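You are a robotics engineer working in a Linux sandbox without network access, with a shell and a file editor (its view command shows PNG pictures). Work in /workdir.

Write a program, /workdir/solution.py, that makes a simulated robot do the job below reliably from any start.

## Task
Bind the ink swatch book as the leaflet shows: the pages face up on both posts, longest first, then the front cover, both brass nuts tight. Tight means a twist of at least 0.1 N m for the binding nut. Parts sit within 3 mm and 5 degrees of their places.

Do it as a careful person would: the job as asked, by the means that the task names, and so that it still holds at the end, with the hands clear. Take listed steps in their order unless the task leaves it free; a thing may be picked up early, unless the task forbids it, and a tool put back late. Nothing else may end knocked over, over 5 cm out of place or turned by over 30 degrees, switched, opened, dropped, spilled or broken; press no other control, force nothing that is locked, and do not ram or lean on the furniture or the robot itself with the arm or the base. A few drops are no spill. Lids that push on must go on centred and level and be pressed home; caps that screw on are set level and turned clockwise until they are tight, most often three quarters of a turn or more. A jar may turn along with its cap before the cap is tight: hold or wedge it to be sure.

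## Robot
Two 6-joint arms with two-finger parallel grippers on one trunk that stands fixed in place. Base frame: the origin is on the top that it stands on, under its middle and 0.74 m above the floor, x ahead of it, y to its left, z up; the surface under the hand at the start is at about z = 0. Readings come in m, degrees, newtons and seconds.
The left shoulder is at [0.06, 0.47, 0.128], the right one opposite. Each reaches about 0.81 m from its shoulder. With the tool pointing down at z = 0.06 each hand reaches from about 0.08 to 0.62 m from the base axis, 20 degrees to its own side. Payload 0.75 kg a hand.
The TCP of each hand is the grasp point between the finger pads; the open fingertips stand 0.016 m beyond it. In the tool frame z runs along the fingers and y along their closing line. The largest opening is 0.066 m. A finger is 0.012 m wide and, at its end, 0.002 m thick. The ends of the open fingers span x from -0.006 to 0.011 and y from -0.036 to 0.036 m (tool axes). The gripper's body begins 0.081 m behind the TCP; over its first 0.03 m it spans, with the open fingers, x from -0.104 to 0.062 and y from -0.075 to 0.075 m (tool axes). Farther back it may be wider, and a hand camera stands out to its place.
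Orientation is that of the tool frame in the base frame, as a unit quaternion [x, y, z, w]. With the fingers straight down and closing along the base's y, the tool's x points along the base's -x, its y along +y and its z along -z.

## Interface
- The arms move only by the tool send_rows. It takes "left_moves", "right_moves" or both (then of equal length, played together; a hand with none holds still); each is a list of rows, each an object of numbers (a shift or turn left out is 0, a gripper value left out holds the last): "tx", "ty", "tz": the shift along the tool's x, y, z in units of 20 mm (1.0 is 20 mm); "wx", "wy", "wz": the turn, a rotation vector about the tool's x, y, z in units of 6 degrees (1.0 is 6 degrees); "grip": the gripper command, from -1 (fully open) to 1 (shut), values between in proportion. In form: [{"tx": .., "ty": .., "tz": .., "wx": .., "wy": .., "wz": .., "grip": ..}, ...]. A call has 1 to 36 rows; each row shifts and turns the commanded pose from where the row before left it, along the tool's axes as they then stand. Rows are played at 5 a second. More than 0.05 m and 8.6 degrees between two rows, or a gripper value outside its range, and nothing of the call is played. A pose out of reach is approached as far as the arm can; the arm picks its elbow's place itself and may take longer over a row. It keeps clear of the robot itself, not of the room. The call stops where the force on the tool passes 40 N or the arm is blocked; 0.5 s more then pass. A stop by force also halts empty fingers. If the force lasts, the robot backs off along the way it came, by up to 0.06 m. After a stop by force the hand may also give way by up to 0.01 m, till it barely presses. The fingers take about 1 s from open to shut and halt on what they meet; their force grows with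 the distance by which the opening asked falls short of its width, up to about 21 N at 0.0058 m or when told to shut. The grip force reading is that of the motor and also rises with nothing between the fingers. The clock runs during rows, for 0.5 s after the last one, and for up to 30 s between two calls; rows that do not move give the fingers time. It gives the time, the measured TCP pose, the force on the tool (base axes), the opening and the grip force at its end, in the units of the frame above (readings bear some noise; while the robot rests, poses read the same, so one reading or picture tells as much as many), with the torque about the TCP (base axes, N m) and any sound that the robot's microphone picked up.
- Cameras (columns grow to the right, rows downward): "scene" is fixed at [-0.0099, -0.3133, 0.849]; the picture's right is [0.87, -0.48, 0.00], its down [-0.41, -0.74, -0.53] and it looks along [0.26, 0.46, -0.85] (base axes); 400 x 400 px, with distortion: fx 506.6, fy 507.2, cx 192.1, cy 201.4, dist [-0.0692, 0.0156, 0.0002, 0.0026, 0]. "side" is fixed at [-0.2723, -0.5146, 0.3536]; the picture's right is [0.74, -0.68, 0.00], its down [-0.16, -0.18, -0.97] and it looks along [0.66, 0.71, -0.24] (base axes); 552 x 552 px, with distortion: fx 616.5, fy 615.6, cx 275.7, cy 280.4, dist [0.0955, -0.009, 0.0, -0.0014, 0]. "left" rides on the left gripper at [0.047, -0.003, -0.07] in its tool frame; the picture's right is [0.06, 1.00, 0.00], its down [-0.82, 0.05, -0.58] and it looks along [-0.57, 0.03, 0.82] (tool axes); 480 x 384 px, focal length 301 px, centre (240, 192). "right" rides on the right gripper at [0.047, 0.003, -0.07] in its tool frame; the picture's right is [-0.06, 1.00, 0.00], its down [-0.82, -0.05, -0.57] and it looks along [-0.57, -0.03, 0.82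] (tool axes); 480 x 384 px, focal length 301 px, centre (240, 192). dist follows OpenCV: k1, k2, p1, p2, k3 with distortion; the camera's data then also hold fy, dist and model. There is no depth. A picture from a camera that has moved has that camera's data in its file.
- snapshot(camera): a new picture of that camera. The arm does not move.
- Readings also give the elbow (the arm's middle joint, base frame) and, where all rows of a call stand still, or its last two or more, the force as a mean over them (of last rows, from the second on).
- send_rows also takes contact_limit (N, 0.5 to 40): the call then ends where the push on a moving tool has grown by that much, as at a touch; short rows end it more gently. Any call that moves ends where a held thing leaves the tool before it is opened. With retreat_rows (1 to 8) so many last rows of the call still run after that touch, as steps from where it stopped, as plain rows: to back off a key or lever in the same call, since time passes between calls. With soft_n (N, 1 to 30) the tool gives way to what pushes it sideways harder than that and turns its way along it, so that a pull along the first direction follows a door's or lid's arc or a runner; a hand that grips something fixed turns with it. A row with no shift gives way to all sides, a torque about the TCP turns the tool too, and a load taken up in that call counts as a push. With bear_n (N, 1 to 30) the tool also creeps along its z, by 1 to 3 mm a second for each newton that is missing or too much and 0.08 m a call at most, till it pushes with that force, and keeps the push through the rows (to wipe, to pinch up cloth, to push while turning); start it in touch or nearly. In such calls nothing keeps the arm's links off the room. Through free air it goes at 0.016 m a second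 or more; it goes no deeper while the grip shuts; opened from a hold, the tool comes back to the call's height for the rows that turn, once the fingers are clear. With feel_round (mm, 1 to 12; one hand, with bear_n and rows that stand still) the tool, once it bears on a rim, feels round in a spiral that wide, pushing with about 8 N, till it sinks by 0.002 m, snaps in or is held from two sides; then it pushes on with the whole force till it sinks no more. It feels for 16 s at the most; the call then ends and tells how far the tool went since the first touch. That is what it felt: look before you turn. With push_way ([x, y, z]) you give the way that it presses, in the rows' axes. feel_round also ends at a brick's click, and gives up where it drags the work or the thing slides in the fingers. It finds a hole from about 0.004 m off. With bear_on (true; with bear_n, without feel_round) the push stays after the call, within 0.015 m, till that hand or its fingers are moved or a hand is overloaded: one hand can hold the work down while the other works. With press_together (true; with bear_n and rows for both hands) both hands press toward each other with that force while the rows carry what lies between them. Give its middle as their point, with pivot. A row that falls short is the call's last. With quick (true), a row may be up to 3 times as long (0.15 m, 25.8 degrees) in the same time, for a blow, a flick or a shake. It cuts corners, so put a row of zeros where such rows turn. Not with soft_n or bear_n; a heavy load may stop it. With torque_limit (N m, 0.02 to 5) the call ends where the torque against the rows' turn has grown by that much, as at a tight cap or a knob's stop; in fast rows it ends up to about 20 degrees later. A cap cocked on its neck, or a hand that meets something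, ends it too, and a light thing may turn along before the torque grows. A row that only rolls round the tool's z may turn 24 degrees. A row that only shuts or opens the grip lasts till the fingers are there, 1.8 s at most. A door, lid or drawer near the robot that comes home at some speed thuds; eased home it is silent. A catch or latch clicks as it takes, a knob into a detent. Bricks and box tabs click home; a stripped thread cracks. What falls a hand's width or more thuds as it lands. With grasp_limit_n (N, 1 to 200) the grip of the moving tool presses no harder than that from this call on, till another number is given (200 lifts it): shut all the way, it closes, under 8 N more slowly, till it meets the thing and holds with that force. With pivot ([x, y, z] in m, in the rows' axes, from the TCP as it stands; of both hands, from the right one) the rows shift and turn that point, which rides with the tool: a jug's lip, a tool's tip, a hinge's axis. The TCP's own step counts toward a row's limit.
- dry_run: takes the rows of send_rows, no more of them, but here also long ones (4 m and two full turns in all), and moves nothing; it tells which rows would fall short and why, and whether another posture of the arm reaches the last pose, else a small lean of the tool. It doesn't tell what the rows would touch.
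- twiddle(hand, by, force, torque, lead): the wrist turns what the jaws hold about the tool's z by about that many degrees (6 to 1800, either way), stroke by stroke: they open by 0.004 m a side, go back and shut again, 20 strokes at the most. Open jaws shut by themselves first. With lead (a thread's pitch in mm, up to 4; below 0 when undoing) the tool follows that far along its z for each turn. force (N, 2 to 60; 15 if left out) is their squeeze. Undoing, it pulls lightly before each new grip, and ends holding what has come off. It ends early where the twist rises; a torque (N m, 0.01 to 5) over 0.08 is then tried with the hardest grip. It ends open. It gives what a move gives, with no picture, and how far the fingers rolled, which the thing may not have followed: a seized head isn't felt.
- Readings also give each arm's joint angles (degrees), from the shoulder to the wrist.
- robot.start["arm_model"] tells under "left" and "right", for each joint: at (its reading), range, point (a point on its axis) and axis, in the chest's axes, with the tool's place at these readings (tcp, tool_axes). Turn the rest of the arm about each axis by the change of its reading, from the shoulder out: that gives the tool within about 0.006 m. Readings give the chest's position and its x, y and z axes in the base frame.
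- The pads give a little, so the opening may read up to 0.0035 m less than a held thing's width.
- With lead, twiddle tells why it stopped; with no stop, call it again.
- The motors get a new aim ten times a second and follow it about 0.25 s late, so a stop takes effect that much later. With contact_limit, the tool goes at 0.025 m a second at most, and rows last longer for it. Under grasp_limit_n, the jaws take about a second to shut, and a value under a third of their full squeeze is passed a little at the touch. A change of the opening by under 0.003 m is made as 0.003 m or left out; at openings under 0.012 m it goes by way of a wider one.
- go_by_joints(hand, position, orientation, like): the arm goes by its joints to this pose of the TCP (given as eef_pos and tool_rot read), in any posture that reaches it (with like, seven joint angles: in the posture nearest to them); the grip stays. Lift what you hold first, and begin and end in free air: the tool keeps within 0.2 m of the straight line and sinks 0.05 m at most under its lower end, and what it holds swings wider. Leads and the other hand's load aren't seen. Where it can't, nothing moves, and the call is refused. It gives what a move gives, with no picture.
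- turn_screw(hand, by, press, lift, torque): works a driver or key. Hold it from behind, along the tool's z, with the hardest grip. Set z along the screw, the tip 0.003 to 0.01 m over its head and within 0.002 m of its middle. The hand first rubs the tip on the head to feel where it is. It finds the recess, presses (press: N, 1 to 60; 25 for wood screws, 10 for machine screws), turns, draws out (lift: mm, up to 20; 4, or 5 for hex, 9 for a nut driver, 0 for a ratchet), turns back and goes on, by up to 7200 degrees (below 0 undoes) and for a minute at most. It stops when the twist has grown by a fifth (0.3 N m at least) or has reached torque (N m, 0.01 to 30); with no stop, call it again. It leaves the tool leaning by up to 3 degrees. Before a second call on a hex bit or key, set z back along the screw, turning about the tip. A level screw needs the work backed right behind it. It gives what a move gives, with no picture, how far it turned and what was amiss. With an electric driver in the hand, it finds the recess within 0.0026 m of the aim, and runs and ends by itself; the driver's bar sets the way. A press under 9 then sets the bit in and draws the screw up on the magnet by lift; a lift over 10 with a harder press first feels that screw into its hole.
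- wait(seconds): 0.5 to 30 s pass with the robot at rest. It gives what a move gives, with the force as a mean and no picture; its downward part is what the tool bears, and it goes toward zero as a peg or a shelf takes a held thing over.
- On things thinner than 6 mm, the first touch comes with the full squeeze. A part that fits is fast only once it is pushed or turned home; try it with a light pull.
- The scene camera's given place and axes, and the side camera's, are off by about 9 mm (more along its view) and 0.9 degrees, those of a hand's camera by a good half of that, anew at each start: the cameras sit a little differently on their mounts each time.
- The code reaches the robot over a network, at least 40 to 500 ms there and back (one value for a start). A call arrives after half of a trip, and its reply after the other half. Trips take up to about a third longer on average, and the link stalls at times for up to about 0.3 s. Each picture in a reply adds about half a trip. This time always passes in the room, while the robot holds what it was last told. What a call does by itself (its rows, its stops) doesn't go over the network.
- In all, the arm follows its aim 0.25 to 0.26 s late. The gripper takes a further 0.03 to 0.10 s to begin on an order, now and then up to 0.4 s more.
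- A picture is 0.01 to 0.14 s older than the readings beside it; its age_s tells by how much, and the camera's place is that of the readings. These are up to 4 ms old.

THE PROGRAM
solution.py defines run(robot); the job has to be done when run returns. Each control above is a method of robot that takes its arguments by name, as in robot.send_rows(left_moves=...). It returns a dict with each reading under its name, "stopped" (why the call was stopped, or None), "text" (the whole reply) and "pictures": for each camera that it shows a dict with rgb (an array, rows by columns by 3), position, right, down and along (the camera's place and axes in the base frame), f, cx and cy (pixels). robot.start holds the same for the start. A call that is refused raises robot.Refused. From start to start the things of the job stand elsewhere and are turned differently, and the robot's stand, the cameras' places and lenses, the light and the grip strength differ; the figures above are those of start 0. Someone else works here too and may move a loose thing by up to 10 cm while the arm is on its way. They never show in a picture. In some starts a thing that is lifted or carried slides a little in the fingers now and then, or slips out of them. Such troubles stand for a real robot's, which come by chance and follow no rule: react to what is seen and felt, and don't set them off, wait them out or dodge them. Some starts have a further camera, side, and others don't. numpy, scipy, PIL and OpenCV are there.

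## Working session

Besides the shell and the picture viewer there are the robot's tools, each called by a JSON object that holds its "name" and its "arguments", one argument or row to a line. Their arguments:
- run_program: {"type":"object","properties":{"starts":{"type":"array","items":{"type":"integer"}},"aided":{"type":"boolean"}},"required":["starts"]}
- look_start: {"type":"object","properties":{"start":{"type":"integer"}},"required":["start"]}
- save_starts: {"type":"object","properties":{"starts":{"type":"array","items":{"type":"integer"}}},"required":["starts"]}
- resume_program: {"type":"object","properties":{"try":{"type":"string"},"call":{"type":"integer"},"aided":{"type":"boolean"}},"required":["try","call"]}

Start 0 reads:
clock: 0.0
left_eef_pos: [0.3306, 0.1227, 0.2111]
left_tool_rot: [0.002, 1.0, 0.009, -0.008]
left_ft_force: [-1.0, -0.6, 0.0]
left_torque: [-0.01, 0.02, -0.01]
left_finger_gap: 0.066
left_gripper_force: 0.0
left_joint angles: [52.0, 17.1, 0.0, 70.3, 0.1, 93.9, 51.7]
left_elbow: [0.149, 0.3559, 0.397]
right_eef_pos: [0.3351, -0.107, 0.2113]
right_tool_rot: [-0.004, 1.0, -0.01, -0.005]
right_ft_force: [0.4, -0.4, -0.4]
right_torque: [-0.01, 0.0, 0.02]
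right_finger_gap: 0.066
right_gripper_force: 0.2
right_joint angles: [52.9, 20.5, 0.0, 65.2, -0.1, 95.6, 52.5]
right_elbow: [0.1571, -0.3421, 0.3879]
chest position: [0.0002, -0.0001, 0.128]
chest axes: [[1.0, 0.0004, 0.0], [-0.0004, 1.0, 0.0], [0.0, 0.0, 1.0]]
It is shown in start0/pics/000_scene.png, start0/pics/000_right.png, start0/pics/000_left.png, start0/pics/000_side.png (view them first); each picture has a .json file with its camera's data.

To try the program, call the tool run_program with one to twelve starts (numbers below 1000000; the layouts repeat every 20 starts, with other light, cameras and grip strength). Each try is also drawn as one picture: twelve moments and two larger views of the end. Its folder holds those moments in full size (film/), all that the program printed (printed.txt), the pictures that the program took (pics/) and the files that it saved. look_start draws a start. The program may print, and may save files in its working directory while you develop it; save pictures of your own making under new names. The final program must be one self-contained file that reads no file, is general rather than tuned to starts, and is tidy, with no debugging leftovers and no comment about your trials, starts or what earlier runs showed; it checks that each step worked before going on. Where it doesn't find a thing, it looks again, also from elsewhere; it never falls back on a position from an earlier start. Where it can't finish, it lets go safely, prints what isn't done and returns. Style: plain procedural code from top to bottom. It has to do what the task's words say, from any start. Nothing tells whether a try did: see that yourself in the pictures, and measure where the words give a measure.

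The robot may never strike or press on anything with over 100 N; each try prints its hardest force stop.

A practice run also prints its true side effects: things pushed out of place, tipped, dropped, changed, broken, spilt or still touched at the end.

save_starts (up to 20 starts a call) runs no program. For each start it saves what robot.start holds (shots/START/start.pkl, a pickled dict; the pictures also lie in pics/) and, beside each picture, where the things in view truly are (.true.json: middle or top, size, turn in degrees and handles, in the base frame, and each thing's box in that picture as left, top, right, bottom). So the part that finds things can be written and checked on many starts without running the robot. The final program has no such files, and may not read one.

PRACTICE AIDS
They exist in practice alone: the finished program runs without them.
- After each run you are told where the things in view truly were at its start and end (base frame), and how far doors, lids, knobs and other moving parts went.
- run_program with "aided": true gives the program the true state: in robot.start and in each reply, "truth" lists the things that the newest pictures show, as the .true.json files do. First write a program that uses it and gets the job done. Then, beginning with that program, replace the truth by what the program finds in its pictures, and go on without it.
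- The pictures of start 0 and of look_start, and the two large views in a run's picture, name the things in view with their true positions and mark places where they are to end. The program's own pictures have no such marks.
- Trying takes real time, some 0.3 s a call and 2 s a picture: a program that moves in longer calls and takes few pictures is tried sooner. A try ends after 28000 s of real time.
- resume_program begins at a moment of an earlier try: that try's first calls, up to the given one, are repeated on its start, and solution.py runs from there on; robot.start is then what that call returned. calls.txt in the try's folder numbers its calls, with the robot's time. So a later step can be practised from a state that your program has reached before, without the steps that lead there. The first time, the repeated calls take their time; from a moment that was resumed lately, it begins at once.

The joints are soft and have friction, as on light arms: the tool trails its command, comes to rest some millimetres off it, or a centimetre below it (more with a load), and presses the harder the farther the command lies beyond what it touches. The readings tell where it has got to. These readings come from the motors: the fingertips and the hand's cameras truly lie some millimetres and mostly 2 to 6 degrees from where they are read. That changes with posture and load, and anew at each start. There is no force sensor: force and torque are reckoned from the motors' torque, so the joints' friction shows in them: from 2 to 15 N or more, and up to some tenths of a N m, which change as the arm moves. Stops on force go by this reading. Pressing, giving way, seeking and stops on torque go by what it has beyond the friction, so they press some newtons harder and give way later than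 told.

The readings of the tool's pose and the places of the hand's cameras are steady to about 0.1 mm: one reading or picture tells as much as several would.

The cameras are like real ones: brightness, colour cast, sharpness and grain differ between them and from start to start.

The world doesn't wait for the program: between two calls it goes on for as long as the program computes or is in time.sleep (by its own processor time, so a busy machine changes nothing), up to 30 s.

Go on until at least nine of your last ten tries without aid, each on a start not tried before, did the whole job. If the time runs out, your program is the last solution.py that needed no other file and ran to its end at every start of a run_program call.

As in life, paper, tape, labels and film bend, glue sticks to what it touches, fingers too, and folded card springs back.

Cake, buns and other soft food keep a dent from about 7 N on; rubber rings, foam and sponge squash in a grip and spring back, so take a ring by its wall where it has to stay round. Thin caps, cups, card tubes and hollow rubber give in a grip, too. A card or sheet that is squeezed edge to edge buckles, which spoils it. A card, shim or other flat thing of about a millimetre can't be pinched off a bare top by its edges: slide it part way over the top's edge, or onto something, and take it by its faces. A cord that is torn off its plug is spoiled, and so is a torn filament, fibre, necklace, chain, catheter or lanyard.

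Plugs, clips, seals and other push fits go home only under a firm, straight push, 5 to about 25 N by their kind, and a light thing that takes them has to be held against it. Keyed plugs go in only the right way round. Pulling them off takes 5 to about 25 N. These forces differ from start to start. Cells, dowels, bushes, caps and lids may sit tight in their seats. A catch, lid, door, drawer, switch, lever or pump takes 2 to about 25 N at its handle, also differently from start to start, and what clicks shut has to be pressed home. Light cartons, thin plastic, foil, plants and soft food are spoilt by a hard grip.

```bash
cd /workdir; ls -laR . | head -50; cat start0/pics/*.json; nproc; free -g; python3 -V
```

```text
.:
total 16
drwxr-xr-x  4 agent agent 4096 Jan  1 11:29 .
drwxr-xr-x 22 root  root  4096 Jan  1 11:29 ..
drwxr-xr-x  2 agent agent 4096 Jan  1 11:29 pics
drwxr-xr-x  3 agent agent 4096 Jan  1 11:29 start0

./pics:
total 8
drwxr-xr-x 2 agent agent 4096 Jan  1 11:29 .
drwxr-xr-x 4 agent agent 4096 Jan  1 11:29 ..

./start0:
total 12
drwxr-xr-x 3 agent agent 4096 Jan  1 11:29 .
drwxr-xr-x 4 agent agent 4096 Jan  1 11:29 ..
drwxr-xr-x 2 agent agent 4096 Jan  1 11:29 pics

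./start0/pics:
total 1208
drwxr-xr-x 2 agent agent   4096 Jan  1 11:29 .
drwxr-xr-x 3 agent agent   4096 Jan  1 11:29 ..
-rw-r--r-- 1 agent agent    196 Jan  1  1970 000_left.json
-rw-r--r-- 1 agent agent 265294 Jan  1  1970 000_left.png
-rw-r--r-- 1 agent agent    201 Jan  1  1970 000_right.json
-rw-r--r-- 1 agent agent 212421 Jan  1  1970 000_right.png
-rw-r--r-- 1 agent agent    277 Jan  1  1970 000_scene.json
-rw-r--r-- 1 agent agent 261696 Jan  1  1970 000_scene.png
-rw-r--r-- 1 agent agent    275 Jan  1  1970 000_side.json
-rw-r--r-- 1 agent agent 468990 Jan  1  1970 000_side.png
{"position": [0.2847, 0.1179, 0.282], "right": [-0.0561, 0.9983, 0.0175], "down": [0.8257, 0.0365, 0.5629], "along": [0.5614, 0.046, -0.8263], "f": 300.6, "cx": 240.0, "cy": 192.0, "age_s": 0.045}{"position": [0.2883, -0.1038, 0.2817], "right": [0.0525, 0.9984, -0.0194], "down": [0.8239, -0.0324, 0.5659], "along": [0.5643, -0.0457, -0.8243], "f": 300.6, "cx": 240.0, "cy": 192.0, "age_s": 0.028}{"position": [-0.0099, -0.3133, 0.849], "right": [0.8748, -0.4845, 0.0], "down": [-0.4104, -0.7411, -0.5314], "along": [0.2575, 0.4648, -0.8471], "f": 506.6, "cx": 192.1, "cy": 201.4, "fy": 507.2, "dist": [-0.0692, 0.0156, 0.0002, 0.0026, 0], "model": "radial", "age_s": 0.023}{"position": [-0.2723, -0.5146, 0.3536], "right": [0.7353, -0.6778, 0.0], "down": [-0.1634, -0.1773, -0.9705], "along": [0.6578, 0.7136, -0.2411], "f": 616.5, "cx": 275.7, "cy": 280.4, "fy": 615.6, "dist": [0.0955, -0.009, 0.0, -0.0014, 0], "model": "radial", "age_s": 0.033}2
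               total        used        free      shared  buff/cache   available
Mem:               3           0           3           0           0           3
Swap:              0           0           0
Python 3.13.15
```

View /workdir/start0/pics/000_scene.png

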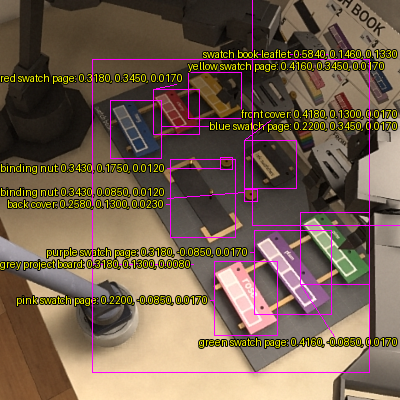

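View /workdir/start0/pics/000_right.png

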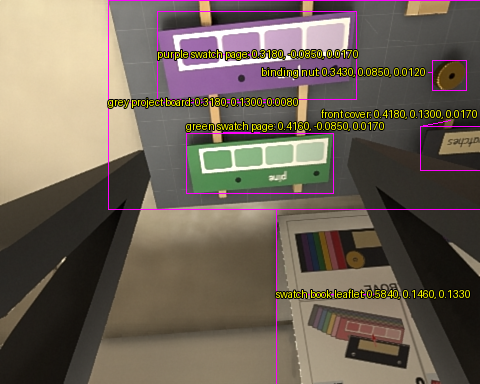

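View /workdir/start0/pics/000_left.png

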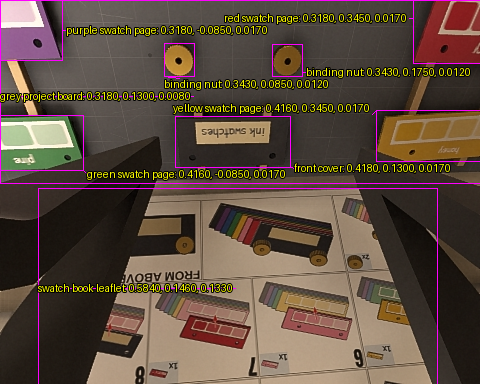

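View /workdir/start0/pics/000_side.png

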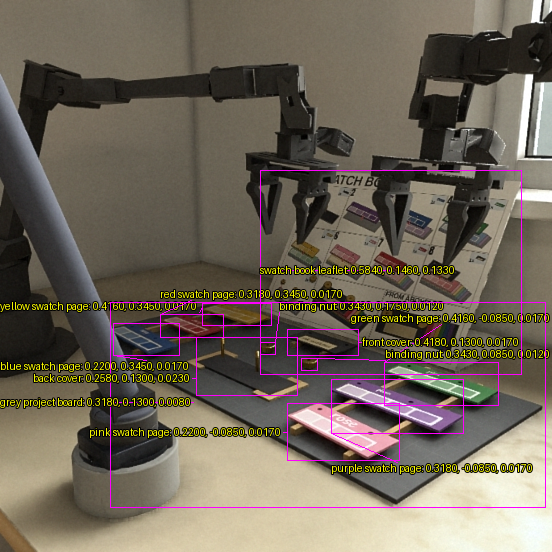

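{"name": "save_starts", "arguments": {
  "starts": [0,1,2,3,4,5,6,7,8,9,10,11,12,13,14,15,16,17,18,19]
}}

```text
shots/0: start.pkl, pics/000_scene.true.json, pics/000_right.true.json, pics/000_left.true.json, pics/000_side.true.json
shots/1: start.pkl, pics/000_scene.true.json, pics/000_right.true.json, pics/000_left.true.json, pics/000_side.true.json
shots/2: start.pkl, pics/000_scene.true.json, pics/000_right.true.json, pics/000_left.true.json, pics/000_side.true.json
shots/3: start.pkl, pics/000_scene.true.json, pics/000_right.true.json, pics/000_left.true.json, pics/000_side.true.json
shots/4: start.pkl, pics/000_scene.true.json, pics/000_right.true.json, pics/000_left.true.json, pics/000_side.true.json
shots/5: start.pkl, pics/000_scene.true.json, pics/000_right.true.json, pics/000_left.true.json, pics/000_side.true.json
shots/6: start.pkl, pics/000_scene.true.json, pics/000_right.true.json, pics/000_left.true.json, pics/000_side.true.json
shots/7: start.pkl, pics/000_scene.true.json, pics/000_right.true.json, pics/000_left.true.json, pics/000_side.true.json
shots/8: start.pkl, pics/000_scene.true.json, pics/000_right.true.json, pics/000_left.true.json, pics/000_side.true.json
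shots/9: start.pkl, pics/000_scene.true.json, pics/000_right.true.json, pics/000_left.true.json, pics/000_side.true.json
shots/10: start.pkl, pics/000_scene.true.json, pics/000_right.true.json, pics/000_left.true.json, pics/000_side.true.json
shots/11: start.pkl, pics/000_scene.true.json, pics/000_right.true.json, pics/000_left.true.json, pics/000_side.true.json
shots/12: start.pkl, pics/000_scene.true.json, pics/000_right.true.json, pics/000_left.true.json, pics/000_side.true.json
shots/13: start.pkl, pics/000_scene.true.json, pics/000_right.true.json, pics/000_left.true.json, pics/000_side.true.json
shots/14: start.pkl, pics/000_scene.true.json, pics/000_right.true.json, pics/000_left.true.json, pics/000_side.true.json
shots/15: start.pkl, pics/000_scene.true.json, pics/000_right.true.json, pics/000_left.true.json, pics/000_side.true.json
shots/16: start.pkl, pics/000_scene.true.json, pics/000_right.true.json, pics/000_left.true.json, pics/000_side.true.json
shots/17: start.pkl, pics/000_scene.true.json, pics/000_right.true.json, pics/000_left.true.json, pics/000_side.true.json
shots/18: start.pkl, pics/000_scene.true.json, pics/000_right.true.json, pics/000_left.true.json, pics/000_side.true.json
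shots/19: start.pkl, pics/000_scene.true.json, pics/000_right.true.json, pics/000_left.true.json, pics/000_side.true.json
```

```bash
cd /workdir; ls shots/0 shots/0/pics; cat shots/0/pics/000_scene.true.json; echo; python3 -c "
import pickle
s=pickle.load(open('shots/0/start.pkl','rb'))
for k,v in s.items():
    if k=='pictures':
        for c,p in v.items(): print(c,{a:(b if a!='rgb' else b.shape) for a,b in p.items()})
    else: print(k,':',v)
"
```

```text
shots/0:
pics
start.pkl

shots/0/pics:
000_left.json
000_left.png
000_left.true.json
000_right.json
000_right.png
000_right.true.json
000_scene.json
000_scene.png
000_scene.true.json
000_side.json
000_side.png
000_side.true.json
{"time_s": 0.0, "things": [{"name": "purple swatch page", "centre": [0.318, -0.085, 0.017], "size": [0.156, 0.052, 0.003], "yaw": -88.0, "tilt": 0, "foot_top_z": [0.015, 0.018], "box": [254, 230, 331, 314]}, {"name": "blue swatch page", "centre": [0.22, 0.345, 0.017], "size": [0.148, 0.052, 0.003], "yaw": -93.0, "tilt": 0, "foot_top_z": [0.015, 0.018], "box": [110, 100, 161, 158]}, {"name": "green swatch page", "centre": [0.416, -0.085, 0.017], "size": [0.14, 0.052, 0.003], "yaw": -89.0, "tilt": 0, "foot_top_z": [0.015, 0.018], "box": [300, 212, 369, 284]}, {"name": "yellow swatch page", "centre": [0.416, 0.345, 0.017], "size": [0.132, 0.052, 0.003], "yaw": -87.0, "tilt": 0, "foot_top_z": [0.015, 0.018], "box": [188, 72, 241, 118]}, {"name": "pink swatch page", "centre": [0.22, -0.085, 0.017], "size": [0.124, 0.052, 0.003], "yaw": -92.0, "tilt": 0, "foot_top_z": [0.015, 0.018], "box": [214, 261, 277, 335]}, {"name": "red swatch page", "centre": [0.318, 0.345, 0.017], "size": [0.116, 0.052, 0.003], "yaw": -91.0, "tilt": 0, "foot_top_z": [0.015, 0.018], "box": [153, 89, 199, 134]}, {"name":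 "front cover", "centre": [0.418, 0.13, 0.017], "size": [0.106, 0.052, 0.003], "yaw": -90.0, "tilt": 0, "foot_top_z": [0.015, 0.018], "box": [244, 140, 296, 188]}, {"name": "binding nut", "centre": [0.343, 0.175, 0.012], "size": [0.024, 0.024, 0.012], "yaw": 90.0, "tilt": 0, "foot_top_z": [0.006, 0.018], "box": [220, 157, 232, 169]}, {"name": "binding nut", "centre": [0.343, 0.085, 0.012], "size": [0.024, 0.024, 0.012], "yaw": 90.0, "tilt": 0, "foot_top_z": [0.006, 0.018], "box": [244, 189, 257, 201]}, {"name": "grey project board", "centre": [0.318, 0.13, 0.008], "size": [0.66, 0.3, 0.015], "yaw": -90.0, "tilt": 0, "foot_top_z": [0.0, 0.015], "box": [92, 59, 369, 372]}, {"name": "back cover", "centre": [0.258, 0.13, 0.023], "size": [0.164, 0.052, 0.035], "yaw": -90.0, "tilt": 0, "foot_top_z": [0.006, 0.041], "box": [170, 159, 235, 237]}, {"name": "swatch book leaflet", "centre": [0.584, 0.146, 0.133], "size": [0.42, 0.193, 0.265], "yaw": -90.0, "tilt": 0, "foot_top_z": [0.0, 0.265], "box": [252, -9, 403, 225]}]}
stopped : None
text : clock: 0.0
left_eef_pos: [0.3306, 0.1227, 0.2111]
left_tool_rot: [0.002, 1.0, 0.009, -0.008]
left_ft_force: [-1.0, -0.6, 0.0]
left_torque: [-0.01, 0.02, -0.01]
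left_finger_gap: 0.066
left_gripper_force: 0.0
left_joint angles: [52.0, 17.1, 0.0, 70.3, 0.1, 93.9, 51.7]
left_elbow: [0.149, 0.3559, 0.397]
right_eef_pos: [0.3351, -0.107, 0.2113]
right_tool_rot: [-0.004, 1.0, -0.01, -0.005]
right_ft_force: [0.4, -0.4, -0.4]
right_torque: [-0.01, 0.0, 0.02]
right_finger_gap: 0.066
right_gripper_force: 0.2
right_joint angles: [52.9, 20.5, 0.0, 65.2, -0.1, 95.6, 52.5]
right_elbow: [0.1571, -0.3421, 0.3879]
chest position: [0.0002, -0.0001, 0.128]
chest axes: [[1.0, 0.0004, 0.0], [-0.0004, 1.0, 0.0], [0.0, 0.0, 1.0]]
clock : 0.0
left_eef_pos : [0.3306, 0.1227, 0.2111]
left_tool_rot : [0.002, 1.0, 0.009, -0.008]
left_ft_force : [-1.0, -0.6, 0.0]
left_torque : [-0.01, 0.02, -0.01]
left_finger_gap : 0.066
left_gripper_force : 0.0
left_joint angles : [52.0, 17.1, 0.0, 70.3, 0.1, 93.9, 51.7]
left_elbow : [0.149, 0.3559, 0.397]
right_eef_pos : [0.3351, -0.107, 0.2113]
right_tool_rot : [-0.004, 1.0, -0.01, -0.005]
right_ft_force : [0.4, -0.4, -0.4]
right_torque : [-0.01, 0.0, 0.02]
right_finger_gap : 0.066
right_gripper_force : 0.2
right_joint angles : [52.9, 20.5, 0.0, 65.2, -0.1, 95.6, 52.5]
right_elbow : [0.1571, -0.3421, 0.3879]
chest position : [0.0002, -0.0001, 0.128]
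chest axes : [[1.0, 0.0004, 0.0], [-0.0004, 1.0, 0.0], [0.0, 0.0, 1.0]]
scene {'position': array([-0.0099, -0.3133,  0.849 ]), 'right': array([ 0.8748, -0.4845,  0.    ]), 'down': array([-0.4104, -0.7411, -0.5314]), 'along': array([ 0.2575,  0.4648, -0.8471]), 'f': 506.6, 'cx': 192.1, 'cy': 201.4, 'fy': 507.2, 'dist': array([-0.0692,  0.0156,  0.0002,  0.0026,  0.    ]), 'model': 'radial', 'age_s': 0.023, 'rgb': (400, 400, 3)}
right {'position': array([ 0.2883, -0.1038,  0.2817]), 'right': array([ 0.0525,  0.9984, -0.0194]), 'down': array([ 0.8239, -0.0324,  0.5659]), 'along': array([ 0.5643, -0.0457, -0.8243]), 'f': 300.6, 'cx': 240.0, 'cy': 192.0, 'age_s': 0.028, 'rgb': (384, 480, 3)}
left {'position': array([0.2847, 0.1179, 0.282 ]), 'right': array([-0.0561,  0.9983,  0.0175]), 'down': array([0.8257, 0.0365, 0.5629]), 'along': array([ 0.5614,  0.046 , -0.8263]), 'f': 300.6, 'cx': 240.0, 'cy': 192.0, 'age_s': 0.045, 'rgb': (384, 480, 3)}
side {'position': array([-0.2723, -0.5146,  0.3536]), 'right': array([ 0.7353, -0.6778,  0.    ]), 'down': array([-0.1634, -0.1773, -0.9705]), 'along': array([ 0.6578,  0.7136, -0.2411]), 'f': 616.5, 'cx': 275.7, 'cy': 280.4, 'fy': 615.6, 'dist': array([ 0.0955, -0.009 ,  0.    , -0.0014,  0.    ]), 'model': 'radial', 'age_s': 0.033, 'rgb': (552, 552, 3)}
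arm_model : {'left': {'at': [52.04, 17.12, 0.0, 70.28, 0.12, 93.91, 51.74], 'range': [[-175.0, 175.0], [-104.0, 70.0], [0.0, 0.0], [2.0, 178.0], [-175.0, 175.0], [-105.0, 126.0], [-175.0, 175.0]], 'point': [[0.06, 0.47, -0.048], [0.06, 0.47, 0.0], [0.06, 0.47, 0.0], [0.1493, 0.3555, 0.2692], [0.2723, 0.198, 0.2783], [0.3337, 0.1192, 0.2828], [0.3321, 0.121, 0.1781]], 'axis': [[0.0, 0.0, -1.0], [0.7884, 0.6152, 0.0], [0.0, 0.0, 0.0], [0.7884, 0.6152, 0.0], [-0.6145, 0.7876, -0.0454], [0.7885, 0.6151, -0.0021], [0.0157, -0.0167, 0.9997]], 'slides': [False, False, False, False, False, False, False], 'tcp': [0.3306, 0.1226, 0.0831], 'tool_axes': [[-0.9999, 0.0044, 0.015], [0.0047, 0.9999, 0.0167], [-0.0149, 0.0167, -0.9998]]}, 'right': {'at': [52.88, 20.46, 0.0, 65.21, -0.1, 95.6, 52.46], 'range': [[-175.0, 175.0], [-104.0, 70.0], [0.0, 0.0], [2.0, 178.0], [-175.0, 175.0], [-105.0, 126.0], [-175.0, 175.0]], 'point': [[0.06, -0.47, -0.048], [0.06, -0.47, 0.0], [0.06, -0.47, 0.0], [0.157, -0.3419, 0.2603], [0.2773, -0.1829, 0.2754], [0.3375, -0.1034, 0.283], [0.3362, -0.1053, 0.1782]], 'axis': [[0.0, 0.0, 1.0], [-0.7974, 0.6035, 0.0], [0.0, 0.0, 0.0], [-0.7974, 0.6035, 0.0], [0.6018, 0.7951, 0.0755], [-0.7973, 0.6036, -0.0018], [-0.0119, -0.0187, -0.9998]], 'slides': [False, False, False, False, False, False, False], 'tcp': [0.3352, -0.1071, 0.0833], 'tool_axes': [[-0.9999, -0.0063, 0.0113], [-0.0065, 0.9998, -0.0187], [-0.0111, -0.0187, -0.9998]]}}
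```

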